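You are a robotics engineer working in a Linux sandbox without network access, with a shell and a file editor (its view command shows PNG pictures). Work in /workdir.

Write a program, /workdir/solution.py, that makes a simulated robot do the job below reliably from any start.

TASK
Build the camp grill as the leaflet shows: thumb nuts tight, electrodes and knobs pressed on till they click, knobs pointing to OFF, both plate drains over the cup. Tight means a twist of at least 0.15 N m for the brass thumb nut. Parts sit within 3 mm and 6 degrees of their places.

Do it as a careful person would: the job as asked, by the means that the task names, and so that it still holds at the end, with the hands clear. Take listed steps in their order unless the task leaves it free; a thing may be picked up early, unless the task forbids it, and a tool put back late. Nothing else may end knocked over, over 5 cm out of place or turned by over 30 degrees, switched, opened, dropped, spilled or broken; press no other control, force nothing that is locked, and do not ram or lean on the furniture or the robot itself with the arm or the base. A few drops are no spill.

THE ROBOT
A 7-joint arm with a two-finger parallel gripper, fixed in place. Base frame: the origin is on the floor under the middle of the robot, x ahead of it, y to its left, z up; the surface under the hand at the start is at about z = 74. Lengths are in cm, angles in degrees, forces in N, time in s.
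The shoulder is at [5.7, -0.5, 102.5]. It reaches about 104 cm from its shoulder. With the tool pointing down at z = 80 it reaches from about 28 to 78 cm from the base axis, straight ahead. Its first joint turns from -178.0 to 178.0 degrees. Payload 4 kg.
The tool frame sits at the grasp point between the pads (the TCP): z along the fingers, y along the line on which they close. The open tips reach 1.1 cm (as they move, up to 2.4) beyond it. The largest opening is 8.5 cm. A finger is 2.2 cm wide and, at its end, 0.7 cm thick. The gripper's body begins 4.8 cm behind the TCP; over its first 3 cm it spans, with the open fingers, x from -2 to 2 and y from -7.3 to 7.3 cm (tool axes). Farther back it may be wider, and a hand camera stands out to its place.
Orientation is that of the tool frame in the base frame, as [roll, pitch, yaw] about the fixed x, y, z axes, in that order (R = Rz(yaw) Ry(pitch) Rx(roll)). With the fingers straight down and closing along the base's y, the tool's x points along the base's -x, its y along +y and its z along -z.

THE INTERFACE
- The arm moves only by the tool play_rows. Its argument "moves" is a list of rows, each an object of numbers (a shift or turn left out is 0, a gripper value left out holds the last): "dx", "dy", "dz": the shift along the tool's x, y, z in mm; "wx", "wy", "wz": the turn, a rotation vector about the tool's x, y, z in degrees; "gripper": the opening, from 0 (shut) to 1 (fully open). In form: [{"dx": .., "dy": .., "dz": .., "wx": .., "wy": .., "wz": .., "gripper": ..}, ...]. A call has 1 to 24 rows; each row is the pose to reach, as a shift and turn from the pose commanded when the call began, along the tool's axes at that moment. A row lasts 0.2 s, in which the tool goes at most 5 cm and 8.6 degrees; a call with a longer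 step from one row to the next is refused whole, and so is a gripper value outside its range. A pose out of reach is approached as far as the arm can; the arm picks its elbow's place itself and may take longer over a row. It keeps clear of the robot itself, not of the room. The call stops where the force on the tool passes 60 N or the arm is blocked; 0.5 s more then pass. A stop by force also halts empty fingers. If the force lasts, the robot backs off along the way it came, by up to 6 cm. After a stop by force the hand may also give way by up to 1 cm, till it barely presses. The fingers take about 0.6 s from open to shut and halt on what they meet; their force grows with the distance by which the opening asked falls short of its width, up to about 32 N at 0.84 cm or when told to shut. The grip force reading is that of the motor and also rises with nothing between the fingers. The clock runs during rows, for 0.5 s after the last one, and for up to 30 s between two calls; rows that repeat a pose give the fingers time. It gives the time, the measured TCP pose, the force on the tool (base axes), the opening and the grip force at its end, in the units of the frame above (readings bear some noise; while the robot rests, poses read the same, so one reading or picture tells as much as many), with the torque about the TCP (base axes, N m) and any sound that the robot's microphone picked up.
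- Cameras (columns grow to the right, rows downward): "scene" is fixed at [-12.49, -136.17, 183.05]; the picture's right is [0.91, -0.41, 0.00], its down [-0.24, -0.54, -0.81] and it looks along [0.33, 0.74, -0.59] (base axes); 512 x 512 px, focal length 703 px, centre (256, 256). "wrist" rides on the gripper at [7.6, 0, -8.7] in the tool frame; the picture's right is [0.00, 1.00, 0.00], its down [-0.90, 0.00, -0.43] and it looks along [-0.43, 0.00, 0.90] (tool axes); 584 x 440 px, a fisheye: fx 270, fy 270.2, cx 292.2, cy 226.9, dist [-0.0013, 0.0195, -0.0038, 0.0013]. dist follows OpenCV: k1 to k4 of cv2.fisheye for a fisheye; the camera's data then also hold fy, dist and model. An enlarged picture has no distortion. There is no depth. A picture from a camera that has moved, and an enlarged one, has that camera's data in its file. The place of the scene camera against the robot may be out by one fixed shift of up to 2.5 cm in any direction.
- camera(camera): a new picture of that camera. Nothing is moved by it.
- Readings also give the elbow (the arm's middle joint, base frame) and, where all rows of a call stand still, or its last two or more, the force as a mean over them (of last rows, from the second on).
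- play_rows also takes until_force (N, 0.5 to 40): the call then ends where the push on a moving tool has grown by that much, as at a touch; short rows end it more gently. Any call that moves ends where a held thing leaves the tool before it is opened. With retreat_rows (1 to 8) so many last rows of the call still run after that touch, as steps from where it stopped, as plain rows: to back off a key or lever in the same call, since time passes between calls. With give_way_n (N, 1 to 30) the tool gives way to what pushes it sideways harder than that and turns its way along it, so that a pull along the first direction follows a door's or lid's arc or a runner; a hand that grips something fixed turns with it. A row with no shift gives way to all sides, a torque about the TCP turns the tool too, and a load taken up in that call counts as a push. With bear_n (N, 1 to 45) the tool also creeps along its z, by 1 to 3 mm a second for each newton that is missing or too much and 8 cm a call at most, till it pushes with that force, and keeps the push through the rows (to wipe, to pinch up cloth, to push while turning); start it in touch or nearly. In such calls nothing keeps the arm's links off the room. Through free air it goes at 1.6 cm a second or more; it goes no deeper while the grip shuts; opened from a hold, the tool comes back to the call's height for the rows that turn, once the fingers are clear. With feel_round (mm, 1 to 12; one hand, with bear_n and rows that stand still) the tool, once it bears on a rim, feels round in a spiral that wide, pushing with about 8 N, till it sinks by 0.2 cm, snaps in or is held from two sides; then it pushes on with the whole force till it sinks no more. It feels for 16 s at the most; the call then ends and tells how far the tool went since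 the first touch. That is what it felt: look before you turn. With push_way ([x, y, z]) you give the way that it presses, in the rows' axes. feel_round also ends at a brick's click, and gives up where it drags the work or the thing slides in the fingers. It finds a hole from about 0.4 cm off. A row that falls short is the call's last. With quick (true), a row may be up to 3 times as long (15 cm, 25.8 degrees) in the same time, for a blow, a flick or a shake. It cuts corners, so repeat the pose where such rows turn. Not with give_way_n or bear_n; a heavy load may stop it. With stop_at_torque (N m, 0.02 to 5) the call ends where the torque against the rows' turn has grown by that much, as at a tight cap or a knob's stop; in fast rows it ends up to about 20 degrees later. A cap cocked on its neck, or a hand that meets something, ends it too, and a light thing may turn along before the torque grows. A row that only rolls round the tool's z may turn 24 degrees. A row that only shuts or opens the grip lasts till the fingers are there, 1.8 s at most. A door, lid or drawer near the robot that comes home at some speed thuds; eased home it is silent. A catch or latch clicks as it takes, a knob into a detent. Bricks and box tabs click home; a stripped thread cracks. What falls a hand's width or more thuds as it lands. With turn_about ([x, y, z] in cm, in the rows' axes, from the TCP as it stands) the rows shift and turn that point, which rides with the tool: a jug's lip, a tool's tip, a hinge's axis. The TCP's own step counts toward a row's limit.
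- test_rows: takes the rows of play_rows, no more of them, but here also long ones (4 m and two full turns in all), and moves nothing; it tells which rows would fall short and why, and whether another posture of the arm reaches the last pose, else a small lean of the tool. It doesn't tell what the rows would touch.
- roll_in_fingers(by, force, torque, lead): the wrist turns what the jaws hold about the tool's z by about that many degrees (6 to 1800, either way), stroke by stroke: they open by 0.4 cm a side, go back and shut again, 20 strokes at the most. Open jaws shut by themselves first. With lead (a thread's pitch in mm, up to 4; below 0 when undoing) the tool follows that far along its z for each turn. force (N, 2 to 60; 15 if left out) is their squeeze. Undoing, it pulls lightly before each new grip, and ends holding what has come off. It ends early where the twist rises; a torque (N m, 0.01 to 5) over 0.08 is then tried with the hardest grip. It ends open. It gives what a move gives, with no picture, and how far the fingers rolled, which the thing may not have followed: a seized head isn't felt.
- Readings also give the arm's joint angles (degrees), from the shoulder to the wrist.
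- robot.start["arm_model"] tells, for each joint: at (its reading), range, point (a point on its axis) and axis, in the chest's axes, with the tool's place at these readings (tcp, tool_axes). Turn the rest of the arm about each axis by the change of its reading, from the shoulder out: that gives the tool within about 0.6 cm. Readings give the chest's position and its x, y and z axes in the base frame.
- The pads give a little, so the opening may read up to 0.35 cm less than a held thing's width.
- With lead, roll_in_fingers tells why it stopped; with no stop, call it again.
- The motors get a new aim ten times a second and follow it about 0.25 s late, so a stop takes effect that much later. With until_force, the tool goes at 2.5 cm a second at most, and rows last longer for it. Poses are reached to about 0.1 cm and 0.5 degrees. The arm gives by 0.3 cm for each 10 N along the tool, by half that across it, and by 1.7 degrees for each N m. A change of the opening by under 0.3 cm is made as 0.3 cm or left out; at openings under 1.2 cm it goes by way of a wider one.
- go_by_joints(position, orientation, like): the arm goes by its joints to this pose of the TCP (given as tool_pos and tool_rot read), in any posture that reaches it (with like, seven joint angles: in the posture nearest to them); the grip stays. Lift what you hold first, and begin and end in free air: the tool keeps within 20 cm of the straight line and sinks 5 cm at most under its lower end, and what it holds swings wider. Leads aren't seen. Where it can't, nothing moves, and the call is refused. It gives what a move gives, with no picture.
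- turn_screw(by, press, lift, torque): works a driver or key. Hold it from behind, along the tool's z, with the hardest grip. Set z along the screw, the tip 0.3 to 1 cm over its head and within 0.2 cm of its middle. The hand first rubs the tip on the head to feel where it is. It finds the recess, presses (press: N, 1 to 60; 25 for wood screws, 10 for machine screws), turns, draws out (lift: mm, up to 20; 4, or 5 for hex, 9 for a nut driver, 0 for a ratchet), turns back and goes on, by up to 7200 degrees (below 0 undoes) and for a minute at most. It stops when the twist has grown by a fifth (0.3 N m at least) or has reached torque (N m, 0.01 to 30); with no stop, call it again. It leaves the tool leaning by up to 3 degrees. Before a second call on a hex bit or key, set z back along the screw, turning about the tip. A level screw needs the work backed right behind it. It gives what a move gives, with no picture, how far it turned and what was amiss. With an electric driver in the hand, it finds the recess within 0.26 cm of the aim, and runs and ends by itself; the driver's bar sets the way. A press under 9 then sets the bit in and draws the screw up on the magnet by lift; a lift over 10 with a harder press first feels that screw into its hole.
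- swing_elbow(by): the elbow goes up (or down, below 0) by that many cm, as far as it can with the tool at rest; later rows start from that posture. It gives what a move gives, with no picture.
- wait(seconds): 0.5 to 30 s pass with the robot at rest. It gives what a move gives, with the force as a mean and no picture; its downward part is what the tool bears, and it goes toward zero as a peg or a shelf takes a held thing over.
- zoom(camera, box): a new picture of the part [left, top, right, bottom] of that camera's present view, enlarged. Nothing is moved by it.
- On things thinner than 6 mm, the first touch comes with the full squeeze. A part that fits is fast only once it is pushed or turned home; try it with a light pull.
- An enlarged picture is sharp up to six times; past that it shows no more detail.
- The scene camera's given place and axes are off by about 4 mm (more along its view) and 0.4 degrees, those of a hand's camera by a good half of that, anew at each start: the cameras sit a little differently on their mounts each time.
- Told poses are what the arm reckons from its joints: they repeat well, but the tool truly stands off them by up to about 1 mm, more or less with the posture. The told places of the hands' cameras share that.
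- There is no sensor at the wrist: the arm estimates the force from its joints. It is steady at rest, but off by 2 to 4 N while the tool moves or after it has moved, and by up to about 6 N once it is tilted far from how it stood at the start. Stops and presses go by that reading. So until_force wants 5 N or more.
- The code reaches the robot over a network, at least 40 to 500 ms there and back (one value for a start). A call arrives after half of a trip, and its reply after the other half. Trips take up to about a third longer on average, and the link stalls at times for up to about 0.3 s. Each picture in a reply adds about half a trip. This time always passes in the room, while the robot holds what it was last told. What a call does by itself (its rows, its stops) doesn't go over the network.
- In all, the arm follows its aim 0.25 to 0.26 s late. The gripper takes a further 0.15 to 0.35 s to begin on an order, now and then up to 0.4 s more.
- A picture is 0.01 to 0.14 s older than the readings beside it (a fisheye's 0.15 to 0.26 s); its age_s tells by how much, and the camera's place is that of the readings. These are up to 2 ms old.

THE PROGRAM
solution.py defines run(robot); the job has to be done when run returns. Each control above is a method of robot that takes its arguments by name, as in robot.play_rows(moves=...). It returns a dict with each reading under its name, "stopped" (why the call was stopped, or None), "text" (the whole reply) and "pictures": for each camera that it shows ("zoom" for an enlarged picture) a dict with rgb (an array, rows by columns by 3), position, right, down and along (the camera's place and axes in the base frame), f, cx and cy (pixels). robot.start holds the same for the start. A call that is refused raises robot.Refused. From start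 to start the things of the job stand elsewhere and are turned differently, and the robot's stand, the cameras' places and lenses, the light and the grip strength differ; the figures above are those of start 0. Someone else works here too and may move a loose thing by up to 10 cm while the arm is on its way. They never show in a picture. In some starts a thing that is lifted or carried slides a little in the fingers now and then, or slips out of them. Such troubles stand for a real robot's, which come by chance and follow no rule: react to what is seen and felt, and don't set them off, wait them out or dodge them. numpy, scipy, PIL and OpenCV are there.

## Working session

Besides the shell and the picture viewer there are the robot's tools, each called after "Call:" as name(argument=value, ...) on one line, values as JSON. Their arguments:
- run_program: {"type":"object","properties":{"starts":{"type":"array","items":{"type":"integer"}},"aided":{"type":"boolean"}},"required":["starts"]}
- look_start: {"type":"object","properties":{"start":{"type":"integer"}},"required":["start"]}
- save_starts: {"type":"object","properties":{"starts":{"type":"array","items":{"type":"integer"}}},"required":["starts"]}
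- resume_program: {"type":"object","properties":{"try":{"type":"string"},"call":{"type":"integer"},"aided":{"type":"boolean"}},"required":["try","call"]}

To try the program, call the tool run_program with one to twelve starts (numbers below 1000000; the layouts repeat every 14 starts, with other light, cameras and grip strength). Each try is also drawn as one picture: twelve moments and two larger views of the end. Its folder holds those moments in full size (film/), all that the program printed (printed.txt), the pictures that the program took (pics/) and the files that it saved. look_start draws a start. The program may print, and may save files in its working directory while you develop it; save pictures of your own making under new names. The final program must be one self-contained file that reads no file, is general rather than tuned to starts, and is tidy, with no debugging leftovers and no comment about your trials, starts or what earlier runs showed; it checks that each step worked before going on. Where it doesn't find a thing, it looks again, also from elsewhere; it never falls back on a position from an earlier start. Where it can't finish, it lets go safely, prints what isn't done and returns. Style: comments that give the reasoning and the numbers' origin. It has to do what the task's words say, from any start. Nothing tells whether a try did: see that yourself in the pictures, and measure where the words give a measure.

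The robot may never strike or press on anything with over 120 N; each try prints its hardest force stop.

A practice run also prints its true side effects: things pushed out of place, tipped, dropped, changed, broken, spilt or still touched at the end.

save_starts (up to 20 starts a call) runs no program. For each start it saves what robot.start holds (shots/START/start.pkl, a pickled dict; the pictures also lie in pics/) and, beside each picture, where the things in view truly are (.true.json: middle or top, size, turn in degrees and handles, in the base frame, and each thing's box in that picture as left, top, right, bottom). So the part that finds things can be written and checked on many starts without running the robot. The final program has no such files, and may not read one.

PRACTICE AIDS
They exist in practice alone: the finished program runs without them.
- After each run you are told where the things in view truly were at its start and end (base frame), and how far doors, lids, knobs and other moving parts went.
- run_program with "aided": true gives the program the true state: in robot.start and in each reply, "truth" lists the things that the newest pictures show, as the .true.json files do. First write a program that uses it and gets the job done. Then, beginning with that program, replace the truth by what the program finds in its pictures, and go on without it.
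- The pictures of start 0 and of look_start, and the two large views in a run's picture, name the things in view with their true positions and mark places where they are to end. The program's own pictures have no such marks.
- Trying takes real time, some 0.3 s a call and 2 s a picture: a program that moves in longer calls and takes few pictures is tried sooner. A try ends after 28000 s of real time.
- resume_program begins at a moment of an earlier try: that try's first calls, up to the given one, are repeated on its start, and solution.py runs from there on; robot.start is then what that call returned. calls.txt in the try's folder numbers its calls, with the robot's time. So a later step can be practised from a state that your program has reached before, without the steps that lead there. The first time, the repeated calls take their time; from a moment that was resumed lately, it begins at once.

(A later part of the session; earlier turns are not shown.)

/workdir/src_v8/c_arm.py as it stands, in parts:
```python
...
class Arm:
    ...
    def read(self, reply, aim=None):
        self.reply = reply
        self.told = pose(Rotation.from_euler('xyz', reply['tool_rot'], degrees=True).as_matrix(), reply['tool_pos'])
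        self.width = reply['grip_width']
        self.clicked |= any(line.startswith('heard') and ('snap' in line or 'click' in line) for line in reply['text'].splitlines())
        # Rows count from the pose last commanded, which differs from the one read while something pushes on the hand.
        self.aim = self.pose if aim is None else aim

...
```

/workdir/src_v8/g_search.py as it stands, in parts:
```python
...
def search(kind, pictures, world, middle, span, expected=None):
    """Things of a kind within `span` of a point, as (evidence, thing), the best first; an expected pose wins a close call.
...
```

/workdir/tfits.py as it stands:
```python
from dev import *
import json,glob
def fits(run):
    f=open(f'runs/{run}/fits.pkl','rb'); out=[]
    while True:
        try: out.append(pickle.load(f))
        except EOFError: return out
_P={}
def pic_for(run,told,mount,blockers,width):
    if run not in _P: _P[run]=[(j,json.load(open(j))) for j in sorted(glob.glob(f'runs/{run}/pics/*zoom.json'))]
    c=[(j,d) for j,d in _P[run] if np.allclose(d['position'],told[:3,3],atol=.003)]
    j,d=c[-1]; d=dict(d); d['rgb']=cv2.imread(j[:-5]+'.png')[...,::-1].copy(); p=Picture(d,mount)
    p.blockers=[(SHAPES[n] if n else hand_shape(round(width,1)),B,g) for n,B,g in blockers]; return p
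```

```bash
cd /workdir && cat src/h_fallen.py src/z_run.py; sed -n 1,200p src/e_world.py
```

```text
# ---------------------------------------------------------------- setting a fallen part right

def across(point, width, axis=EZ, step=10):
    """Pinches on a round part, all about its axis."""
    return [(point, rot(axis, turn) @ EX, width, 0) for turn in range(0, 180, step)]


# Where a part can be pinched, however it lies: the middle between the pads, the closing line, the width, and a cost.
PINCHES = {
    'nut': across((0, 0, 1.35), 2.27, step=30) + [((0, 0, 1.0), EZ, 2.0, 1)],
    'knob': across((0, 0, 0.5), 3.82) + [((0, 0, 2.25), EX, 1.14, 1), ((0, 0, 1.375), EZ, 2.75, 1)],
    'electrode': across((0, 0, 0.85), 1.3) + [((0, 0, 0.35), EZ, 3.3, 3)],
    'burner': [(*pinch[:3], abs(y + 0.9) / 2) for y in (-0.9, -3.5, 1.8, -6) for pinch in across((0, y, 0), 1.8, EY)],
    # Across the whole tent; or on its skirt, on its roof, or from the roof to the skirt's edge.
    'tent': [((s * x, y, z), (s * axis[0], 0, axis[1]), width, cost + abs(y) / 2) for y in (0, -2, 2, -3.8, 3.8)
             for x, z, axis, width, cost in ((0, 0.6, (1, 0), 4.82, 0), (2.31, 0.4, (1, 0), 0.2, 3), (1.2, 1.51, (0.41, 0.91), 0.2, 2),
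                                             (2.3, 0.55, (0.41, 0.91), 1.06, 4)) for s in (1, -1)[:1 + (x > 0)]],
    'cup': [((0, 0, z), axis, width, abs(z - 1.8)) for z in (1.8, 2.6, 1.0) for axis, width in ((EX, 5.6), (EY, 3.8))] +
           [(s * half * axis + 2.8 * EZ, axis, 0.28, 2) for s in (-1, 1) for axis, half in ((EX, 2.66), (EY, 1.76))],
}
# The ways in which a part can rest: one of its axes and that axis's angle from upright; by how many degrees it may be off when it is
# let go; and how many more moves it then takes till it lies as it came. The hand turns a part by little over a quarter turn in one move.
RESTS = {
    'nut': [(EZ, 0, 10, 0), (EZ, 90, 15, 1), (EZ, 180, 20, 2)],
    'knob': [(EZ, 0, 35, 0), (EZ, 135, 15, 1.2), (EZ, 90, 8, 1), (EZ, 180, 8, 2)],
    'electrode': [(EZ, 90, 25, 0)],
    'burner': [(EZ, 0, 12, 0), (EY, 0, 1.5, 1), (EY, 90, 10, 2)],
    'tent': [(EZ, 0, 25, 0), (EY, 0, 2.5, 1), (-EY, 0, 2.5, 1), (EZ, 157, 35, 2)],
    'cup': [(EZ, 0, 15, 0), (EZ, 180, 15, 2)] + [(s * axis, 0, 15, 1) for s in (-1, 1) for axis in (EX, EY)],
}
ATTITUDES = np.array([rot(EX, roll) @ hand_down(0) @ rot(EY, lean) for roll in np.arange(-30, 31, 1.5) for lean in np.arange(-45, 61, 1.5)])
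MOVE_COST = 20


class Pinch:
    """A grasp made to measure for a part as it lies."""

    def __init__(self, T, width, slack):
        self.pose, self.width, self.gap = T, width, round(min(width + slack, FULL_OPENING), 1)


def steadied(thing):
    """A small part's tilt is seen only to some 6 degrees; so one that is that near to a way of resting is taken to rest so."""
    T = thing.pose
    for axis, tilt, _, _ in RESTS[thing.kind] if thing.shape.radius < 4 else ():
        own = T[:3, :3] @ axis
        if 0 < abs(angle(own, EZ) - tilt) < 8:
            T = turned(T, rot(np.cross(own, EZ), angle(own, EZ) - tilt), thing.middle)
    # An electrode is round, so any side of it may be taken for its top.
    return T @ flat_pose(0, 0, 0, heading(T[2]) + 90) if thing.kind == 'electrode' else T


def pinches(relief, thing, in_reach):
    """Each way to take a part as it lies, as (cost, pinch), with the pads as far onto it as there is room for."""
    # Rubber pads still hold a round part when they stop an eighth of its width short of its middle.
    fits = sorted(itertools.product((0.9, 0.6, 0.3, 0.1, -0.12), (0, -0.5, 0.5), (0.9, 0.5)), key=lambda x: 2 * abs(x[1]) - 3 * x[0] - 3 * x[2])

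    def clear(pinch):
        tool, points = thing.pose @ pinch.pose, np.r_[finger_cloud(pinch.gap), WRIST_CLOUD]
        return relief.above(apply(tool, finger_cloud(round(pinch.width, 1))), 0.0) > 0.03 and \
            all(relief.room(T, pinch.gap) is not None for T in (tool, backed(tool))) and \
            all(thing.shape.gap(apply(pinch.pose, points - back * EZ)).min() > 0.12 for back in np.linspace(0, RUN_UP, 4))

    for (point, axis, width, extra), side in itertools.product(PINCHES.get(thing.kind, ()), (-1, 1)):
        y = side * thing.pose[:3, :3] @ unit(axis)
        down = unit(y[2] * y - EZ)
        for z in [rot(y, lean) @ down for lean in np.arange(-45, 61, 7.5)] if abs(y[2]) < 0.7 else ():
            R = np.c_[np.cross(y, z), y, z]
            for depth, aside, slack in fits if in_reach(pose(R, thing.middle - tip(width) * z)) else ():
                depth *= min(width, 4) if depth < 0 else 1
                pinch = Pinch(inv(thing.pose) @ pose(R, apply(thing.pose, point) + R @ (aside, 0, depth - tip(width))), width, slack)
                if (depth > 0 or 1 < width < 5) and clear(pinch):
                    yield extra + 2 * abs(aside) + 3 * (1.8 - depth - slack) + 20 * max(0, -depth) + 6 * abs(y[2]) + angle(z, -EZ) / 30, pinch
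                    break


@functools.lru_cache(16)
def hand_depths(opening):
    """How far the hand needs room under the TCP in each of the ATTITUDES."""
    return np.maximum(0.1 - (finger_cloud(opening) @ ATTITUDES[:, 2].T).min(0), 2.1 - (WRIST_CLOUD @ ATTITUDES[:, 2].T).min(0))


def best_rest(thing, pinch):
    """How a part that is held so is best set down: the cost, and its pose over the origin. It may have to fall the last 1 cm."""
    ups = ATTITUDES[:, 2] @ pinch.pose[:3, :3].T
    depths = -((thing.shape.corners - pinch.pose[:3, 3]) @ ups.T).min(0)
    fall = (hand_depths(pinch.gap) - depths).clip(0)
    costs = np.full(len(ups), np.inf)
    for axis, tilt, play, moves in RESTS[thing.kind]:
        off = np.abs(np.degrees(np.arccos((ups @ axis).clip(-1, 1))) - tilt) / play
        costs = np.minimum(costs, np.where((off < 1) & (fall < 1), MOVE_COST * moves + 4 * off + 4 * fall + 3 * (1 + ATTITUDES[:, 2, 2]), np.inf))
    i = costs.argmin()
    T = pose(ATTITUDES[i], (depths[i] + fall[i]) * EZ) @ inv(pinch.pose)
    return costs[i], shifted(T, -apply(T, thing.shape.middle) * (1, 1, 0))


def righting(world, model, thing):
    """A move that gets a fallen part out of where it is and nearer to lying as it came, in a list that is empty if there is none."""
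    relief, rng = world.relief(thing), np.random.default_rng(thing.mishaps)
    # After a mishap the costs are shuffled a little, so that the same pinch is not tried over and over.
    taken = sorted(((cost + effort(model, relief, thing.pose @ pinch.pose, pinch.gap) + 2 * thing.mishaps * rng.random(), pinch)
                    for cost, pinch in pinches(relief, thing, lambda tool: model.ease(tool) > 0)), key=lambda x: x[0])
    spots = [flat_pose(*spot, yaw) for spot in bare_spots(world, model, relief, thing) for yaw in range(0, 360, 30)]
    options = [(cost + more, pinch, [spot @ T for spot in spots]) for cost, pinch in taken for more, T in [best_rest(thing, pinch)]]
    best = np.inf, None, []
    for cost, pinch, ends in sorted(options, key=lambda x: x[0]):
        if cost < best[0] - 1:
            ends = [(effort(model, relief, T @ pinch.pose, pinch.gap), T) for T in ends
                    if T[2, :3] @ pinch.pose[:3, 2] < -0.45 and fits_in(relief, thing.kind, T, 0.4)]
            best = min([best] + [(cost + more, pinch, ends) for more, _ in ends], key=lambda x: x[0])
    _, pinch, ends = best
    if not ends:
        return []
    # It is set down facing such that the hand can also take it for the move after that.
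    later, empty = Thing(thing.kind, ends[0][1]), Relief([], world.edge)
    nexts = [] if best_rest(thing, pinch)[0] < MOVE_COST else \
        sorted(((cost + best_rest(later, other)[0], other) for cost, other in pinches(empty, later, lambda tool: True)), key=lambda x: x[0])[:60]
    end = min(ends, key=lambda end: end[0] + min([99] + [cost + effort(model, relief, end[1] @ other.pose, other.gap) for cost, other in nexts]))[1]
    return [Move(pinch, thing.pose, end, None)]


# A guard that lies flat gives the fingers no hold till its top edge juts out over the table's: by 2.6 cm, of which the pads take 2.
# Two fingertips far apart slide it there. They press 1.2 cm behind its middle, and can turn it by 10 degrees in each 2.5 cm.
FLAT = pose(rot(EX, 90), (0, 4, 0.15))  # the middle over the origin, the top edge toward -y
PRESSES = [pose(hand_down(way), (0, 1.2, 0.3 + tip(FULL_OPENING))) for way in (90, -90)]
TOW_ORIGIN, TOW_STEP, TOW_SIZE = np.array([-60, 1.4, 0]), np.array([2.5, 2.5, 10]), (49, 26, 36)


def laid_flat(world, guard):
    """The pose under a guard's middle that goes with FLAT."""
    return flat_pose(*guard.middle[:2], world.level, heading(guard.pose[:3, 2]) + 90)


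def tow_costs(world, model, relief, kind, places):
    """What it costs to slide a guard through each of these places; all is allowed at some price, since it has to start where it lies."""
    def spread(points):
        return points @ places[:, :3, :3].transpose(0, 2, 1) + places[:, None, :3, 3]

    def hits(points, margin):
        return (relief.under(points, margin) > points[..., 2]).mean(1)

    sheet, middles = spread(apply(FLAT, thing_cloud(kind)) + 0.2 * EZ), places[:, :3, 3]
    hand = np.r_[finger_cloud(FULL_OPENING)[::60], WRIST_CLOUD[::20]]
    cramped = np.min([hits(spread(apply(press, hand)), 1.6) for press in PRESSES], axis=0) > 0
    reach = np.linalg.norm(middles - model.column - world.level * EZ, axis=1)
    return 1 + 30 * hits(sheet, 1.6) + 600 * hits(sheet, 0.0) + 30 * cramped + 10 * (abs(reach - 49) - 20).clip(0) + 6 * ~world.on_table(middles, -6)


def tow(world, model, guard, goal):
    """The hand's poses for the next stretch of a flat guard's cheapest way to the table's edge; none if it cannot be slid so."""
    relief, start = world.relief(guard), laid_flat(world, guard)
    if guard.kind not in GUARDS or (np.percentile(guard.corners[:, 2], (0, 100)) > world.level + np.array([0.4, 2.2])).any():
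        return []
    nodes = np.indices(TOW_SIZE).reshape(3, -1).T
    places = np.array([world.edge @ flat_pose(x, y, 0, turn) for x, y, turn in TOW_ORIGIN + TOW_STEP * nodes])
    costs = np.concatenate([tow_costs(world, model, relief, guard.kind, some) for some in np.array_split(places, 20)])
    steps = np.array([step for step in itertools.product((-1, 0, 1), repeat=3) if any(step[:2])])
    onto = np.array([np.ravel_multi_index((nodes + step).T, TOW_SIZE, ('clip', 'clip', 'wrap')) for step in steps]).T
    weights = costs[onto] * np.linalg.norm(steps * (1, 1, 0.7), axis=1)
    first = np.linalg.norm((places - start)[:, :2], axis=(1, 2)).argmin()
    totals, before = dijkstra(csr_matrix((weights.ravel(), onto.ravel(), len(steps) * np.arange(len(nodes) + 1))), True, first, True)
    there, ends = holds(model, relief, guard.kind, goal, True), []
    for i in np.flatnonzero((nodes[:, 1] == 0) & (abs(wrap(10 * nodes[:, 2])) <= 10)):
        here = holds(model, relief, guard.kind, places[i] @ FLAT, fallen=True)
        ends += [(totals[i] + 4 * (here[k][0] + there[k][0]), i) for k in here if k in there]
    way = [min(ends)[1]] if ends else []
    while way and first not in (way[0], before[way[0]]):
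        way.insert(0, before[way[0]])
    # The last few steps are a stretch of their own, so that the guard is seen once more before it gets to the edge.
    way = [start, *places[way if len(way) < 5 else way[:-3][:9]]]
    stretches = [list(itertools.takewhile(lambda T: np.isfinite(effort(model, relief, T, FULL_OPENING)), (T @ press for T in way))) for press in PRESSES]
    stretch = max(stretches, key=len)
    return stretch if len(stretch) > 1 else []


def shove(world, model, thing):
    """For a part that the hand cannot get round: the first and last pose of a stroke with shut fingertips that draws it into the open."""
    relief, whole, rng = world.relief(thing), world.relief(), np.random.default_rng(thing.mishaps)
    points, tips = apply(thing.pose, thing_cloud(thing.kind)), finger_cloud(0.0)
    bearing, presses = heading(thing.middle - model.column), []
    for point, turn, lean in itertools.product(thing.middle + lattice(0.2 * thing.shape.radius, *[0.6 * thing.shape.radius] * 2, 0),
                                               range(-150, 151, 30), (0, 20, 40)):
        R = rot(EZ, bearing) @ rot(EY, -lean) @ hand_down(turn)
        T = pose(R, point - tip(0) * R[:, 2])
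        T = shifted(T, -whole.above(apply(T, tips), 0.0) * EZ)
        if relief.above(apply(T, tips), 0.4) > 0.1 and thing.shape.gap(apply(inv(thing.pose) @ T, tips[tips[:, 2] > 1.5])).min() < 0.3:
            off_middle = np.linalg.norm(point - thing.middle) / thing.shape.radius
            presses.append((8 * off_middle + lean / 10 + effort(model, relief, T, 0.0) + 2 * thing.mishaps * rng.random(), T))
    presses, strokes = [T for cost, T in sorted(presses, key=lambda x: x[0]) if np.isfinite(cost)], []
    sunk = min(0, relief.above(points, 0.0)) - 0.3
    for far, way in itertools.product((2.5, 5, 8, 12), rng.permutation(12) * 30):
        stages = np.outer(np.arange(0.5, far + 0.1, 0.5), towards(way))
        climb = np.ceil(max(0, *(sunk - relief.above(points + by, 0.0) for by in stages)))
        # The hand works well from 32 to 68 cm out, and a stroke must not take the part further from that.
        before, after = abs(np.linalg.norm((thing.middle + stages[[0, -1]] - model.column)[:, :2], axis=1) - 50)
        if world.on_table(thing.middle + stages[-1], -4) and after < max(18, before):
            strokes += itertools.islice(((climb, T, stages[-1]) for T in presses[:40]
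                                         if all(np.isfinite(effort(model, relief, shifted(T, by), 0.0)) for by in stages[::-2])), 1)
    strokes = [(T, by) for climb, T, by in strokes if climb == min(stroke[0] for stroke in strokes)]

    def opens_up(by):
        later = Thing(thing.kind, shifted(thing.pose, 0.7 * by))  # it lags behind the fingers
        if thing.kind in GUARDS and tow_costs(world, model, relief, thing.kind, laid_flat(world, later)[None])[0] < 10:
            return True
        return any(pinches(relief, later, lambda tool: model.ease(tool) > 0)) or holds(model, relief, thing.kind, later.pose, fallen=True)

    if not strokes:
        raise Trouble(f'the hand cannot get at the {thing.kind}')
    T, by = next((stroke for stroke in strokes if opens_up(stroke[1])), strokes[-1])
    return [T, shifted(T, by)]


def run(robot):
    job, open_places = Job(robot), {step: list(places) for step, places in STEPS.items()}
    try:
        job.survey()
        for step, places in open_places.items():
            while places:
                job.persist(dict(places), job.fill_one, places)
            print('Done:', step)
        if job.rack_home is not None:
            job.persist((), job.return_rack)
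        job.rise(12)
        print('The grill is built.')
    except Exception as trouble:  # whatever it is, the hand has to be made safe
        print(f'Stopped, as {trouble}. Not done:', '; '.join(step for step, places in open_places.items() if places) or 'rack put back')
        if job.world:
            job.attempt(job.free_hand)


# ---------------------------------------------------------------- what stands where, and what the hand may touch

def cloud(shape, spacing):
    """Points all over a shape, from the lines between the corners of each solid."""
    points = []
    for solid in shape.solids:
        corners = solid.corners[::1 + len(solid.corners) // 40]
        shares = np.linspace(0, 1, int(2 * solid.radius / spacing) + 2)[:, None, None, None]
        points.append((corners[:, None] * shares + corners[None] * (1 - shares)).reshape(-1, 3))
    points = np.concatenate(points)
    first = np.unique(np.floor(points / spacing), axis=0, return_index=True)[1]
    return np.r_[points[first], shape.corners]


@functools.lru_cache(64)
def finger_cloud(opening):
    return cloud(Shape(hand_shape(opening).solids[1:], (), 5.0), 0.45)


@functools.lru_cache(16)
def thing_cloud(kind):
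    return cloud(SHAPES[kind], 1.5)


WRIST_CLOUD = cloud(WRIST, 1.5)


class Relief:
    """The height of everything on the table, as maps in which the things are grown sideways by a few margins."""
    CELL, LOW, SIZE = 0.2, np.array([-60.0, -120.0]), (950, 1200)
    MARGINS = (0.8, 0.4, 0.0)

    def __init__(self, things, edge):
        self.level = level = edge[2, 3]
        heights = np.full(self.SIZE, level, np.float32)
        # In front of the table there is open air, but for the robot's stand, whose corners are 22 cm from its middle.
        air = apply(edge, [(-68, 0, 0), (68, 0, 0), (68, -45, 0), (-68, -45, 0)])
        cv2.fillConvexPoly(heights, np.int32(self.cells(air)[:, ::-1]), level - 20)
        cv2.circle(heights, self.cells(np.zeros(2))[::-1].tolist(), round(28 / self.CELL), level, -1)
        for thing in things:
            for solid in thing.shape.solids:
                cells = (apply(thing.pose, solid.corners)[:, :2] - self.LOW) / self.CELL
                (i0, j0), (i1, j1) = np.clip([cells.min(0), cells.max(0) + 2], 0, self.SIZE).astype(int)
                normals = solid.planes[:, :3] @ thing.pose[:3, :3].T
                room = (normals @ thing.pose[:3, 3] - solid.planes[:, 3] + 0.03
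                        - (self.LOW + self.CELL * np.mgrid[i0:i1, j0:j1].transpose(1, 2, 0)) @ normals[:, :2].T)
                slope = np.where(np.abs(normals[:, 2]) < 1e-4, 1e-4, normals[:, 2])
                top, bottom = (room / slope)[..., slope > 0].min(-1), (room / slope)[..., slope < 0].max(-1)
                heights[i0:i1, j0:j1] = np.maximum(heights[i0:i1, j0:j1], np.where(top > bottom, top, 0))
        self.maps = {margin: cv2.dilate(heights, cv2.getStructuringElement(cv2.MORPH_ELLIPSE, (2 * round(margin / self.CELL) + 1,) * 2))
                     for margin in (*self.MARGINS, 1.6)}

    def cells(self, points):
        return np.clip(np.rint((points[..., :2] - self.LOW) / self.CELL), 0, np.subtract(self.SIZE, 1)).astype(int)

    def under(self, points, margin):
        cells = self.cells(points)
        return self.maps[margin][cells[..., 0], cells[..., 1]]

    def above(self, points, margin):
        """How far the lowest of these points is above what lies under it."""
        return float((points[:, 2] - self.under(points, margin)).min(initial=99))

    def room(self, T, opening):
        """The margin that the fingers have round them at this pose, or None where the hand would touch."""
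        wrist = apply(T, WRIST_CLOUD)
        # The low wooden stands, up to 2 cm high, may be missing from the maps.
        if self.above(wrist[wrist[:, 2] < self.level + 2], 0.8) > 5 and self.above(wrist, 0.8) > 0.2:
            fingers = apply(T, finger_cloud(round(opening, 1)))
            return next((margin for margin in self.MARGINS if self.above(fingers, margin) > -0.02), None)


# What is on the table besides the box, the large things first: they are found most surely, and hide the others.
KIT = {'leaflet': 1, 'flat plate': 1, 'ribbed plate': 1, 'back guard': 1, 'side guard': 2, 'tent': 2, 'knob': 2, 'burner': 2, 'cup': 1,
       'block': 1, 'nut': 2, 'electrode': 2, 'cradle': 1}
GUARDS = ('back guard', 'side guard')
# Under these scores, about a third of what the thing itself gets, a find is taken for clutter.
LIKELY = collections.defaultdict(lambda: 0.18, {'full rack': 0.06, 'side guard': 0.25, 'back guard': 0.25, 'knob': 0.1, 'cup': 0.08, 'nut': 0.12,
                                                'electrode': 0.12, 'cradle': 0.016})


class World:
    def __init__(self, box, wood, overview):
        self.box, self.level, self.wood = box, box.pose[2, 3], wood
        self.things = [box]
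        self.misses = []  # places where a part was thought to be and was not
        self.lost = {}  # for each kind, where one of it was last known to be, or may have been glimpsed
        self.table = overview.table(box.middle)
        overview.keep_to(self.table)
        self.bare, self.plain = overview.bare_places()
        # The middle of the table's edge on the robot's side, with y inward.
        near_side = min((self.table + np.roll(self.table, 1, axis=0)) / 2, key=np.linalg.norm)
        self.edge = flat_pose(*near_side, self.level, heading(self.table.mean(0) - near_side) - 90)
        self.edge = fit(SHAPES['table edge'], self.edge, overview.pictures, in_axes(self.edge, [(0, 0.4, 0, 0, 0, 0), (0, 0, 0, 0, 0, 0.4)]))[0]

    def all(self, kind):
        return [thing for thing in self.things if thing.kind == kind]

    def loose(self, kinds):
        return [thing for thing in self.things if thing.kind in kinds and not thing.placed]

    def lacks(self, kind):
        return KIT[kind] - len(self.all(kind))

    def doubt(self, thing):
        return sum(np.linalg.norm(thing.middle - miss) < 1.5 for miss in self.misses)

    def lose(self, thing):
        self.things.remove(thing)
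        self.lost[thing.kind] = thing.middle

    def racked(self):
        return [guard for guard in self.loose(GUARDS) for rack in self.all('rack')
                if angle(guard.pose[:3, 2], EZ) < 10 and np.linalg.norm((guard.pose - rack.pose)[:3, 3]) < 5]

    def riders(self, base):
        return self.racked() if base.kind == 'rack' else [thing for thing in self.things if thing.placed and base is self.box]

    def assembly(self, base):
        """The box with all that is fitted to it, as one thing; in the end little of the box itself is left to see."""
        whole = Thing(base.kind, base.pose)
        whole.parts = self.riders(base) + [base]
        if whole.parts[1:]:
            whole.shape = Shape([Solid(apply(inv(base.pose) @ part.pose, solid.rings), solid.drawn)
                                 for part in whole.parts for solid in part.shape.solids], (), 0.25)
        return whole

    def shift(self, base, T):
        """Moves the box with what is fitted to it, or the rack with its guards."""
        for thing in self.riders(base) + [base]:
            thing.pose = T @ inv(base.pose) @ thing.pose

    def on_table(self, points, margin):
        """Which points lie over the table, were it larger by a margin."""
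        sides = self.table[[1, 3]] - self.table[0]
        return (np.abs((points[..., :2] - self.table.mean(0)) @ unit(sides).T) < np.linalg.norm(sides, axis=1) / 2 + margin).all(-1)

    def relief(self, *without):
        return Relief([thing for thing in self.things if thing not in without], self.edge)

    def take_stock(self, overview):
        """Adds to the list those of the missing things that an overview shows."""
        overview.keep_to(self.table)
        for thing in self.things:
            if thing.kind not in ('rack', 'cradle'):
                overview.remove(thing)
        for kind in filter(self.lacks, KIT):
            look = 'plate' if 'plate' in kind else 'full rack' if kind == 'back guard' and self.lacks('side guard') == 2 else kind
            found = recognise(overview, look, (2 if look == 'plate' else self.lacks(kind)) + bool(self.misses))
            for score, thing in sorted(((score * 0.6 ** self.doubt(thing), thing) for score, thing in found), key=lambda x: -x[0]):
                log('found', thing.kind, thing.pose[:2, 3], heading(thing.pose[:3, 0]), score)
                if score > LIKELY[look] and self.lacks(kind if look == 'full rack' else thing.kind):
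                    overview.remove(thing)
                    if look == 'full rack':
                        self.things = [t for t in self.things if t.kind != 'rack'] + [Thing(part, thing.pose @ T) for part, T in IN_RACK]
                    else:
                        self.things.append(thing)
                elif score > LIKELY[look] / 2:
                    self.lost.setdefault(kind, thing.middle)


def lowered(path, relief, points, load):
    """The same way, no higher than need be, lest a slip end in a long fall. 4 cm still clears any loose part that is not on the maps."""
    heights = np.array([T[2, 3] for T in path])
    spare = [0] + [min(relief.above(apply(T, points), 1.6) - 1.7, apply(T, load)[:, 2].min() - relief.level - 4) for T in path[1:-1]] + [0]
    steps = np.arange(len(path))
    needed = (heights - spare - 0.8 * np.abs(steps[:, None] - steps)).max(1)  # with ramps up to what is high
    return [shifted(T, by * EZ) for T, by in zip(path, np.minimum(needed - heights, 0))]


def route(model, relief, start, goal, opening, load):
    """Finely spaced poses from start to goal: up, round the robot and down, as low and as direct as is clear.

    load holds the points of a carried thing in the tool frame.
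    """
    a, b = model.polar(start), model.polar(goal)
    points = np.r_[WRIST_CLOUD, finger_cloud(round(opening, 1))[::6], load]
    # Near its ends the way may be as tight as the ends themselves are.
    ends = [(T, min(1.5, relief.above(apply(T, points), 1.6)) - 0.1) for T in (start, goal)]
    far = max(a[1], b[1])
    radii = [far] + [r for r in (far - 3, 64, 52, 42) if 40 < r < far]
    # Close to the robot the hand cannot go high, so the way may also have to slant outward.
    ways = itertools.product((0, 1.5, 3, 6, 10, 15, 22), radii, [0] + [r for r in (33, 40) if r > min(a[1], b[1])])
    for rise, radius, inner in sorted(ways, key=lambda x: x[0] + (far - x[1]) / 2 + x[2] / 10):
        tops = [np.r_[v[0], max(inner, min(v[1], radius)), max(a[2], b[2]) + rise, v[3:]] for v in (a, b)]
        for top in tops:
            top[3:5] *= 1 if radius > min(60, far - 1) else 0.4
        stops = [a, *tops, b]
        path = [start] + [model.from_polar(u + (v - u) * t) for u, v in zip(stops, stops[1:])
                          for t in np.linspace(0, 1, int(np.abs((v - u) / [2, 1.5, 1.5, 3, 3, 6]).max()) + 2)[1:]]
        path = lowered(path, relief, points, load) if len(load) else path
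        least = min(0, model.ease(start), model.ease(goal)) - 1
        if all(model.ease(T) > least and relief.above(apply(T, points), 1.6) >
               min([1.5] + [gap for end, gap in ends if np.linalg.norm((T - end)[:2, 3]) < 1]) for T in path):
            return path
    raise Trouble('there is no clear way')
```

```bash
cd /workdir && grep -n "class Picture" -A62 src/a_geometry.py; grep -n "told\|offset" src/*.py probe_part.py | grep -v "^src/c_arm"; cat edit.py; cat probe_part.py
```

```text
215:class Picture:
216-    """A picture with its camera model. `told` is the camera's pose as reported, `mount` the error of that pose."""
217-
218-    def __init__(self, data, mount=None):
219-        self.rgb = data.get('rgb')
220-        u, _, vt = np.linalg.svd(np.array([data['right'], data['down'], data['along']], float).T)
221-        self.told = pose(u @ vt, data['position'])
222-        self.mount = np.eye(4) if mount is None else mount
223-        self.focal = np.array([data['f'], data.get('fy', data['f'])], float)
224-        self.centre = np.array([data['cx'], data['cy']], float) - 0.5
225-        self.dist = np.array(data['dist'], float) if data.get('model') == 'fisheye' else None
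226-        self.blockers = []
227-        self._slopes = None
228-
229-    @property
230-    def pose(self):
231-        return self.told @ self.mount
232-
233-    @property
234-    def eye(self):
235-        return self.pose[:3, 3]
236-
237-    def _bent(self, t):
238-        return t * (1 + np.polyval(self.dist[::-1], t * t) * t * t)
239-
240-    def pixel(self, points):
241-        q = apply(inv(self.pose), points)
242-        if self.dist is None:
243-            return self.centre + self.focal * q[..., :2] / q[..., 2:].clip(1e-3)
244-        r = np.linalg.norm(q[..., :2], axis=-1, keepdims=True) + 1e-9
245-        return self.centre + self.focal * q[..., :2] / r * self._bent(np.arctan2(r, q[..., 2:]).clip(0, 1.6))
246-
247-    def ray(self, pixels):
248-        xy = (np.asarray(pixels, float) - self.centre) / self.focal
249-        r = np.linalg.norm(xy, axis=-1, keepdims=True) + 1e-9
250-        t = np.arctan(r) if self.dist is None else r
251-        for _ in range(0 if self.dist is None else 6):
252-            t = t * r / self._bent(t)
253-        return np.concatenate([np.sin(t) * xy / r, np.cos(t)], -1) @ self.pose[:3, :3].T
254-
255-    def on_level(self, pixels, z):
256-        d = self.ray(pixels)
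257-        return self.eye + d * (z - self.eye[2]) / d[..., 2:]
258-
259-    def inside(self, pixels, margin=0):
260-        size = np.array(self.rgb.shape[1::-1])
261-        return ((pixels >= margin) & (pixels <= size - 1 - margin)).all(-1)
262-
263-    def blocked(self, points):
264-        """Which points are behind the things known to stand in this picture: the hand, a held part, the box."""
265-        hidden = np.zeros(len(points), bool)
266-        for shape, T, grow in self.blockers:
267-            hidden |= shape.hides(apply(inv(T), points), apply(inv(T), self.eye), grow)
268-        return hidden
269-
270-    @property
271-    def slopes(self):
272-        """Colour gradients. The square root lifts edges on the dark parts; the unit is the picture's own grain."""
273-        if self._slopes is None:
274-            image = cv2.GaussianBlur(np.sqrt(self.rgb.astype(np.float32) + 6), (0, 0), 0.9)
275-            gx, gy = (cv2.Sobel(image, cv2.CV_32F, *order, scale=1 / 8) for order in ((1, 0), (0, 1)))
276-            grain = np.median(np.sqrt((gx * gx + gy * gy).sum(2))[::4, ::4]) + 0.02
277-            self._slopes = gx / grain, gy / grain
src/a_geometry.py:216:    """A picture with its camera model. `told` is the camera's pose as reported, `mount` the error of that pose."""
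src/a_geometry.py:221:        self.told = pose(u @ vt, data['position'])
src/a_geometry.py:231:        return self.told @ self.mount
src/a_geometry.py:316:        self.offsets = self.strengths = np.zeros((0, self.PEAKS))
src/a_geometry.py:335:        self.offsets = steps[1:-1][best] + np.take_along_axis(fine, best, 1).clip(-0.5, 0.5)
src/a_geometry.py:344:        return (self.strengths * np.exp(-0.5 * (self.offsets / width) ** 2)).max(1, initial=0)
src/a_geometry.py:372:    offsets, strengths, weights = (np.concatenate([getattr(e, k) for e in found]) for k in ('offsets', 'strengths', 'weights'))
src/a_geometry.py:374:        match = strengths * np.exp(-0.5 * ((offsets - (J @ step)[:, None]) / width) ** 2)
src/a_geometry.py:378:        step = np.linalg.solve(information, J.T @ (match * offsets).sum(1) - so_far / spread ** 2)
src/d_finder.py:193:            offsets = np.array([points @ rot(EZ, yaw)[:2, :2].T for yaw in yaws]) / CELL
src/d_finder.py:195:            mean = np.concatenate([sample(maps[name.lstrip('~')], (places[i, None] + offsets[j])[..., ::-1]).mean(1) for i, j in
src/g_search.py:180:        sunk = ramp(world.level - thing.corners[:, 2].min(), 0.7, 1.5)  # depth is told to about 0.5 cm
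src/i_job.py:28:TABLE = 74.0  # the table's height as told, used until it is measured
src/i_job.py:155:        # The pads stand about 1 mm off the told pose, and it is they that have to meet the parts.
src/i_job.py:163:            deep = (inv(arm.told) @ T)[2, 3]
src/i_job.py:166:            arm.offset = inv(arm.told) @ arm.aim
src/i_job.py:167:        log('mount', arm.mount[:3, 3], rotvec(arm.mount), 'pads', arm.offset[:3, 3], shown, 'box', box.pose[:3, 3], heading(box.pose[:3, 0]))
probe_part.py:43:    pickle.dump((P.n,thing.kind,T,freedom,pivot,r,self.arm.pose,self.arm.width,[(p.told,p.mount,[(names.get(id(s)),B,g) for s,B,g in p.blockers]) for p in pictures]),open('fits.pkl','ab'))
probe_part.py:59:        [dict(jpg=cv2.imencode('.jpg',p.rgb,[1,97])[1],told=p.told,mount=p.mount,focal=p.focal,centre=p.centre,hand=p.blockers[0][1]) for p in pictures],[(s,t.pose) for s,t in f],P.truth),open('searches.pkl','ab'))
def sub(p,*pairs):
    s=open(p).read()
    for a,b in pairs:
        assert s.count(a)==1,(p,a,s.count(a))
        s=s.replace(a,b)
    open(p,'w').write(s)
def between(p,a,b,new):
    s=open(p).read(); i=s.index(a); j=s.index(b,i+1) if b else len(s)
    open(p,'w').write(s[:i]+new+s[j:])

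def S(name,a,b): sub(f'/workdir/src/{name}.py',(a,b))


# ---- dev harness
import pickle, traceback, time
class Proxy:
    def __init__(s,r): s.r=r; s.n=0; s.start=r.start; s.Refused=r.Refused; s.truth=[]
    def __getattr__(s,k):
        f=getattr(s.r,k)
        def g(**a):
            s.n+=1; r=f(**a); s.truth=r.get('truth') or s.truth
            if k not in('zoom','camera'): open('replies.txt','a').write(f"[{s.n}] {k} {len(a.get('moves',()))} { {x:y for x,y in a.items() if x not in ('moves','position','like','orientation')} } {line(r)}\n")
            return r
        return g
P=None
def fmt(x):
    if isinstance(x,(float,np.floating)): return f'{x:.2f}'
    if isinstance(x,(tuple,list,np.ndarray)): return '('+' '.join(fmt(y) for y in x)+')'
    return str(x)
def log(*a):
    t=f'[{P.n}] '+' '.join(map(fmt,a)); open('log.txt','a').write(t+'\n')
    if a[0]=='TROUBLE' and 'practice' not in t: print(t[:80],flush=True)
def line(r):
    extra=[l[:110].replace('the force on the tool changed by as much as was asked; the commanded pose now lies on the row','F') for l in r['text'].split('\n') if not l.split(':')[0] in ('clock','tool_pos','tool_rot','ft_force','ft_torque','grip_width','gripper_force','joint angles','elbow','chest position','chest axes','mean force') and not l.startswith('joints allow')]
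    return ' '.join(map(fmt,(r['clock'],r['tool_pos'],r['tool_rot'],'F',r['ft_force'],'T',r['ft_torque'],'w',r['grip_width'],'J',np.round(r['joint angles']).astype(int),extra)))
def brief(arm):
    r=arm.reply; return ' '.join(map(fmt,('t',r['clock'],'z',r['tool_pos'][2],'F',r['ft_force'],'Tz',r['ft_torque'][2],'w',r['grip_width'],'heard'*('heard' in r['text']),'S'*bool(r['stopped']))))
_fit=fit; LAST={}; INSIDE=[]
def fit(shape,T,pictures,*a,**k):
    r=_fit(shape,T,pictures,*a,**k)
    if len(pictures)<3 and not INSIDE and all(p.dist is None for p in pictures):
        name=[n for n,s in SHAPES.items() if s is shape]
        for p in pictures:
            LAST[P.n]=LAST.get(P.n,0)+1
            if LAST[P.n]>8: continue
            im=(255*(p.rgb/255.)**.7).astype(np.uint8)[...,::-1].copy(); e=Edges(shape,r[0],p,0,5000,k.get('keep'))
            for (u,v),s in zip(e.pixels,e.support()): cv2.circle(im,(int(u*16),int(v*16)),12,(0,255,0) if s>.4 else (255,0,255),-1,cv2.LINE_AA,4)
            cv2.imwrite(f'o{P.n:04d}_{LAST[P.n]}_{(name+["x"])[0].replace(" ","")}.jpg',im)
    return r
_locate=Scout.locate
def locate(self,thing,T,pictures,freedom,pivot=None,*a,**k):
    r=_locate(self,thing,T,pictures,freedom,pivot,*a,**k)
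    names={id(s):n for n,s in SHAPES.items()}
    pickle.dump((P.n,thing.kind,T,freedom,pivot,r,self.arm.pose,self.arm.width,[(p.told,p.mount,[(names.get(id(s)),B,g) for s,B,g in p.blockers]) for p in pictures]),open('fits.pkl','ab'))
    return r
Scout.locate=locate
import sys,os,re
START=int(re.findall(r'start(\d+)',os.getcwd())[-1]); RNG=np.random.default_rng(START); ARMED=[False]
_search=search
def search(kind,pictures,world,middle,span,*a):
    t0=time.process_time(); f=_search(kind,pictures,world,middle,span,*a); ims=[]
    for p in pictures:
        im=(255*(p.rgb/255.)**.7).astype(np.uint8)[...,::-1].copy()
        if f:
            e=Edges(SHAPES[kind],f[0][1].pose,p,0,5000)
            for (u,v),s in zip(e.pixels,e.support()): cv2.circle(im,(int(u*16),int(v*16)),12,(0,255,0) if s>.4 else (255,0,255),-1,cv2.LINE_AA,4)
        ims.append(cv2.resize(im,None,fx=440/im.shape[0],fy=440/im.shape[0]))
    im=np.concatenate(ims,1); cv2.putText(im,f"{P.n} {kind} {f[0][0] if f else 0:.2f}",(5,25),0,.8,(0,255,255),2); cv2.imwrite(f's{P.n:04d}_{"wide" if span>2 else "close"}.jpg',im)
    pickle.dump((P.n,kind,middle,span,a,[(t.kind,t.pose,t.placed) for t in world.things],world.level,world.wood,world.table,world.bare,world.plain,
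        [dict(jpg=cv2.imencode('.jpg',p.rgb,[1,97])[1],told=p.told,mount=p.mount,focal=p.focal,centre=p.centre,hand=p.blockers[0][1]) for p in pictures],[(s,t.pose) for s,t in f],P.truth),open('searches.pkl','ab'))
    tr=[(np.round(t['centre'],1),t.get('tilt')) for t in P.truth if kind.split()[0] in t['name'] and np.linalg.norm(np.subtract(t['centre'],middle)[:2])<span+8]
    log('  truth',tr,'cpu',time.process_time()-t0)
    return f
_follow=Arm.follow
def follow(self,path,speed=1.0,opening=None,strict=True):
    if ARMED[0] and speed==0.5 and self.holding:
        ARMED[0]=False; k=int(RNG.integers(1,len(path)-1)); _follow(self,path[:k+1],speed)
        w=self.width; self.holding=0.0; b=path[min(k+3,len(path)-1)]; a=self.aim
        self.play([between(a,b,t) for t in (.25,.5,.75,1)],w+0.8); self.grip(0)
        log('DROP',k,len(path),self.pose[:3,3]); raise Trouble('practice drop')
    _follow(self,path,speed,opening,strict)
Arm.follow=follow
_sits=Job.sits
def sits(self,thing,local):
    r=_sits(self,thing,local); box=[t for t in P.truth if 'fire box' in t['name']]
    if box:
        B=flat_pose(*box[0]['centre'],box[0]['yaw'])
        log('  TRUE',[(t['name'][:4],apply(inv(B),t['centre'])[:2],t['tilt']) for t in P.truth if thing.kind.split()[0] in t['name'] and np.linalg.norm(t['centre']-thing.middle)<3],'meant',(inv(self.world.box.pose)@self.move.end)[:3,1:3].T)
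    return r
Job.sits=sits
_run=run; ALL=list(STEPS)
def tolerant(robot,chance):
    job=Job(robot); job.survey()
    for step,places in STEPS.items():
        places=list(places); digit=str(2+ALL.index(step))
        while places:
            ARMED[0]=digit in chance; log('==',step,len(places))
            try: job.persist(dict(places),job.fill_one,places)
            except (Trouble,robot.Refused) as e:
                print('GAVE UP',step,e); log('GAVE UP',step,str(e)); job.attempt(job.free_hand); break
            except Exception:
                traceback.print_exc(); log('CRASH',traceback.format_exc()); job.attempt(job.free_hand); break
    if job.rack_home is not None: job.persist((),job.return_rack)
    job.rise(12)
def run(robot):
    global P,TRIES
    globals()['print']=lambda *a,**k: None if a[0]=='Done:' else __import__('builtins').print(*a,**k)
    P=Proxy(robot); t0=time.time(); only,chance=CFG.get(START,CFG.get('*',((),'')))
    for i,k in list(enumerate(STEPS)):
        if only and str(i+2) not in only: del STEPS[k]
    if only: TRIES=4
    try: tolerant(P,chance) if only else _run(P)
    except Exception: traceback.print_exc()
    print('calls',P.n,'real',round(time.time()-t0),'cpu',round(time.process_time()))
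```

```bash
cd /workdir && cat tpad.py; ls runs/047*; cat runs/047*/printed.txt | head -60; grep -h "^.*mount" runs/046_start*/log.txt | cut -c1-200
```

```text
from tfits import *
run=sys.argv[1]; ims=[]
for rec in fits(run):
    n,kind,T,freedom,pivot,r,hand,width,pics=rec
    if pivot is None or kind in ('box','block'): continue
    if len(sys.argv)>2 and str(n) not in sys.argv[2:]: continue
    p=pic_for(run,*pics[0],width); keep=p.blockers; p.blockers=[(SHAPES[kind],r[0],0.03)]
    pads=pads_shape(width)
    P,sh=fit(pads,hand,[p],in_axes(hand,np.diag([0.05,0.2,0.05,0,0,0])[:3]),keep=lambda q:(q[:,0]>0.6))
    print(n,kind,'part y %.2f'%apply(inv(hand)@r[0],SHAPES[kind].middle)[1],'pads',(inv(hand)@P)[:3,3].round(2),'%.2f'%sh,'w',width)
    if len(sys.argv)>2: ims.append(overlay(p,[(pads,hand)],gamma=.7))
if ims: tile(ims,2,'pics/m.jpg',900)
calls.txt
film
film.png
pics
printed.txt
solution.py
[41.45, 6.75, 107.8] [180.0, 0.1, -180.0] 1.0
{'stopped': None, 'text': '2.22 times; it has an f, cx and cy of its own', '2.22 times; it has an f, cx and cy of its own': '', 'truth': [{'name': 'green fire box', 'centre': [43.0, 5.0, 77.7], 'size': [33.1, 25.0, 7.5], 'yaw': -90.0, 'tilt': 0, 'foot_top_z': [74.0, 81.5]}, {'name': 'burner tube', 'centre': [26.4, 6.8, 74.9], 'size': [2.2, 14.2, 1.8], 'yaw': -11.0, 'tilt': 0, 'foot_top_z': [74.0, 75.8]}, {'name': 'heat tent', 'centre': [33.0, -16.9, 75.1], 'size': [4.8, 9.7, 2.2], 'yaw': -78.0, 'tilt': 0, 'foot_top_z': [74.0, 76.1]}, {'name': 'flat cooking plate', 'centre': [55.4, 33.3, 75.3], 'size': [15.1, 19.0, 2.7], 'yaw': -84.0, 'tilt': 0, 'foot_top_z': [74.0, 76.7]}, {'name': 'burner tube', 'centre': [38.5, 33.6, 75.5], 'size': [2.2, 14.2, 1.8], 'yaw': -176.0, 'tilt': 4, 'foot_top_z': [74.5, 76.5]}, {'name': 'heat tent', 'centre':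 [42.9, -46.3, 75.1], 'size': [4.8, 9.7, 2.2], 'yaw': -10.0, 'tilt': 0, 'foot_top_z': [74.0, 76.1]}, {'name': 'ribbed cooking plate', 'centre': [66.3, -34.7, 75.3], 'size': [15.1, 19.0, 2.7], 'yaw': 45.0, 'tilt': 0, 'foot_top_z': [74.0, 76.7]}, {'name': 'side wind guard', 'centre': [49.2, 55.3, 78.6], 'size': [11.6, 0.3, 8.0], 'yaw': -17.0, 'tilt': 3, 'foot_top_z': [74.6, 82.6]}, {'name': 'side wind guard', 'centre': [48.2, 51.9, 78.6], 'size': [11.6, 0.3, 8.0], 'yaw': -17.0, 'tilt': 3, 'foot_top_z': [74.6, 82.6]}, {'name': 'back wind guard', 'centre': [47.2, 48.6, 78.6], 'size': [17.8, 0.3, 8.0], 'yaw': -17.0, 'tilt': 3, 'foot_top_z': [74.6, 82.6]}, {'name': 'drip cup', 'centre': [30.3, 54.8, 75.8], 'size': [5.6, 3.8, 3.6], 'yaw': 116.0, 'tilt': 0, 'foot_top_z': [74.0, 77.6]}, {'name': 'brass thumb nut', 'centre': [34.9, -24.5, 75.0], 'size': [2.4, 2.1, 2.0], 'yaw': 135.0, 'tilt': 0, 'foot_top_z': [74.0, 76.0]}, {'name': 'spark electrode', 'centre': [45.1, -15.0, 74.6], 'size': [1.3, 1.3, 3.3], 'yaw': -176.0, 'tilt': 90, 'foot_top_z': [74.0, 75.3]}, {'name': 'grey gas knob', 'centre': [28.0, -28.6, 75.4], 'size': [3.8, 3.8, 2.8], 'yaw': -50.0, 'tilt': 0, 'foot_top_z': [74.0, 76.8]}, {'name': 'brass thumb nut', 'centre': [61.9, 4.7, 75.0], 'size': [2.4, 2.1, 2.0], 'yaw': -63.0, 'tilt': 0, 'foot_top_z': [74.0, 76.0]}, {'name': 'spark electrode', 'centre': [59.9, -10.3, 74.6], 'size': [1.3, 1.3, 3.3], 'yaw': -27.0, 'tilt': 90, 'foot_top_z': [74.0, 75.3]}]}
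{'stopped': None, 'text': 'taken', 'taken': ''}
[27] mount (0.12 0.03 -0.33) (-0.13 -0.07 -0.03) pads (0.02 0.11 0.00) 0.87 box (49.69 -1.13 73.97) -91.85
[27] mount (0.17 0.15 -0.21) (0.04 0.10 -0.08) pads (0.08 -0.06 -0.00) 0.86 box (51.47 3.37 73.99) -90.04
[27] mount (-0.11 -0.15 0.01) (0.07 0.00 0.01) pads (0.04 -0.13 0.00) 0.84 box (46.51 3.82 74.01) -85.45
[27] mount (-0.17 0.15 0.00) (-0.15 -0.15 -0.01) pads (0.08 0.01 0.00) 0.82 box (54.19 23.02 74.02) -178.49
[27] mount (-0.05 0.19 -0.86) (0.16 0.20 0.10) pads (-0.15 -0.01 0.00) 0.81 box (42.43 23.47 74.04) -87.36
[28] mount (-0.04 -0.01 -0.28) (0.03 -0.15 -0.09) pads (-0.11 -0.03 -0.00) 0.70 box (49.80 26.61 73.96) -136.49
[27] mount (-0.12 0.05 -0.10) (0.13 0.03 0.18) pads (0.07 0.13 0.00) 0.83 box (42.79 4.87 73.97) -90.16
[29] mount (0.17 0.07 0.08) (-0.08 -0.01 -0.09) pads (0.07 0.10 -0.00) 0.84 box (42.85 34.29 73.94) -146.80
[27] mount (0.04 0.05 0.21) (0.09 0.23 -0.02) pads (-0.10 -0.08 0.00) 0.80 box (47.79 9.18 74.00) -86.20
[27] mount (-0.17 0.06 -0.23) (-0.08 -0.02 0.10) pads (-0.08 0.09 0.00) 0.82 box (43.39 23.67 73.96) -92.84
[27] mount (0.06 0.03 -0.54) (0.08 -0.06 0.09) pads (0.15 -0.04 0.00) 0.79 box (43.05 15.05 74.01) -89.77
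[30] mount (0.06 0.09 -0.21) (0.00 -0.01 -0.01) pads (-0.08 -0.07 0.00) 0.89 box (44.15 38.83 73.94) 40.73
```

```bash
cd /workdir && cat tfits.py; cat > tcd.py <<'E'
from tfits import *
import re
for run in sys.argv[1:]:
    t=open(f'runs/{run}/log.txt').read()
    m=re.search(r'pads \(([^)]*)\)',t); off=np.eye(4); off[:3,3]=[float(x) for x in m.group(1).split()]
    A=[];b=[];seen=set();N=[]
    for n,kind,T,freedom,pivot,r,hand,width,pics in fits(run):
        if n in seen: continue
        seen.add(n); told=hand@inv(off); c=pics[-1][0]
        A.append(np.c_[told[:3,:3],np.eye(3)]); b.append(c[:3,3]-told[:3,3]); N.append(n)
    A=np.array(A);b=np.array(b)
    x=np.linalg.lstsq(A.reshape(-1,6),b.ravel(),rcond=None)[0]
    res=b-A@x; e=np.linalg.norm(res,axis=1)
    print(run,x.round(2),'res pct',np.percentile(e,[50,90,99,100]).round(3),[N[i] for i in np.argsort(-e)[:3]])
E
PYTHONPATH=.:$PYTHONPATH python3 tcd.py 046_start78 046_start80 046_start82 046_start85 046_start88
```

```text
from dev import *
import json,glob
def fits(run):
    f=open(f'runs/{run}/fits.pkl','rb'); out=[]
    while True:
        try: out.append(pickle.load(f))
        except EOFError: return out
_P={}
def pic_for(run,told,mount,blockers,width):
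    if run not in _P: _P[run]=[(j,json.load(open(j))) for j in sorted(glob.glob(f'runs/{run}/pics/*zoom.json'))]
    c=[(j,d) for j,d in _P[run] if np.allclose(d['position'],told[:3,3],atol=.003)]
    j,d=c[-1]; d=dict(d); d['rgb']=cv2.imread(j[:-5]+'.png')[...,::-1].copy(); p=Picture(d,mount)
    p.blockers=[(SHAPES[n] if n else hand_shape(round(width,1)),B,g) for n,B,g in blockers]; return p
046_start78 [ 7.57 -0.   -8.71  0.07 -0.12 -0.19] res pct [0.023 0.039 0.077 0.107] [39, 149, 66]
046_start80 [ 7.57 -0.   -8.68  0.08  0.1  -0.16] res pct [0.027 0.044 0.049 0.05 ] [65, 76, 145]
046_start82 [ 7.56  0.   -8.7  -0.13 -0.05 -0.18] res pct [0.03  0.051 0.08  0.086] [159, 245, 513]
046_start85 [ 7.57 -0.   -8.69  0.09 -0.06 -0.13] res pct [0.028 0.053 0.063 0.064] [359, 478, 404]
046_start88 [ 7.57  0.   -8.69  0.11  0.08 -0.17] res pct [0.03  0.05  0.073 0.079] [381, 58, 318]
```

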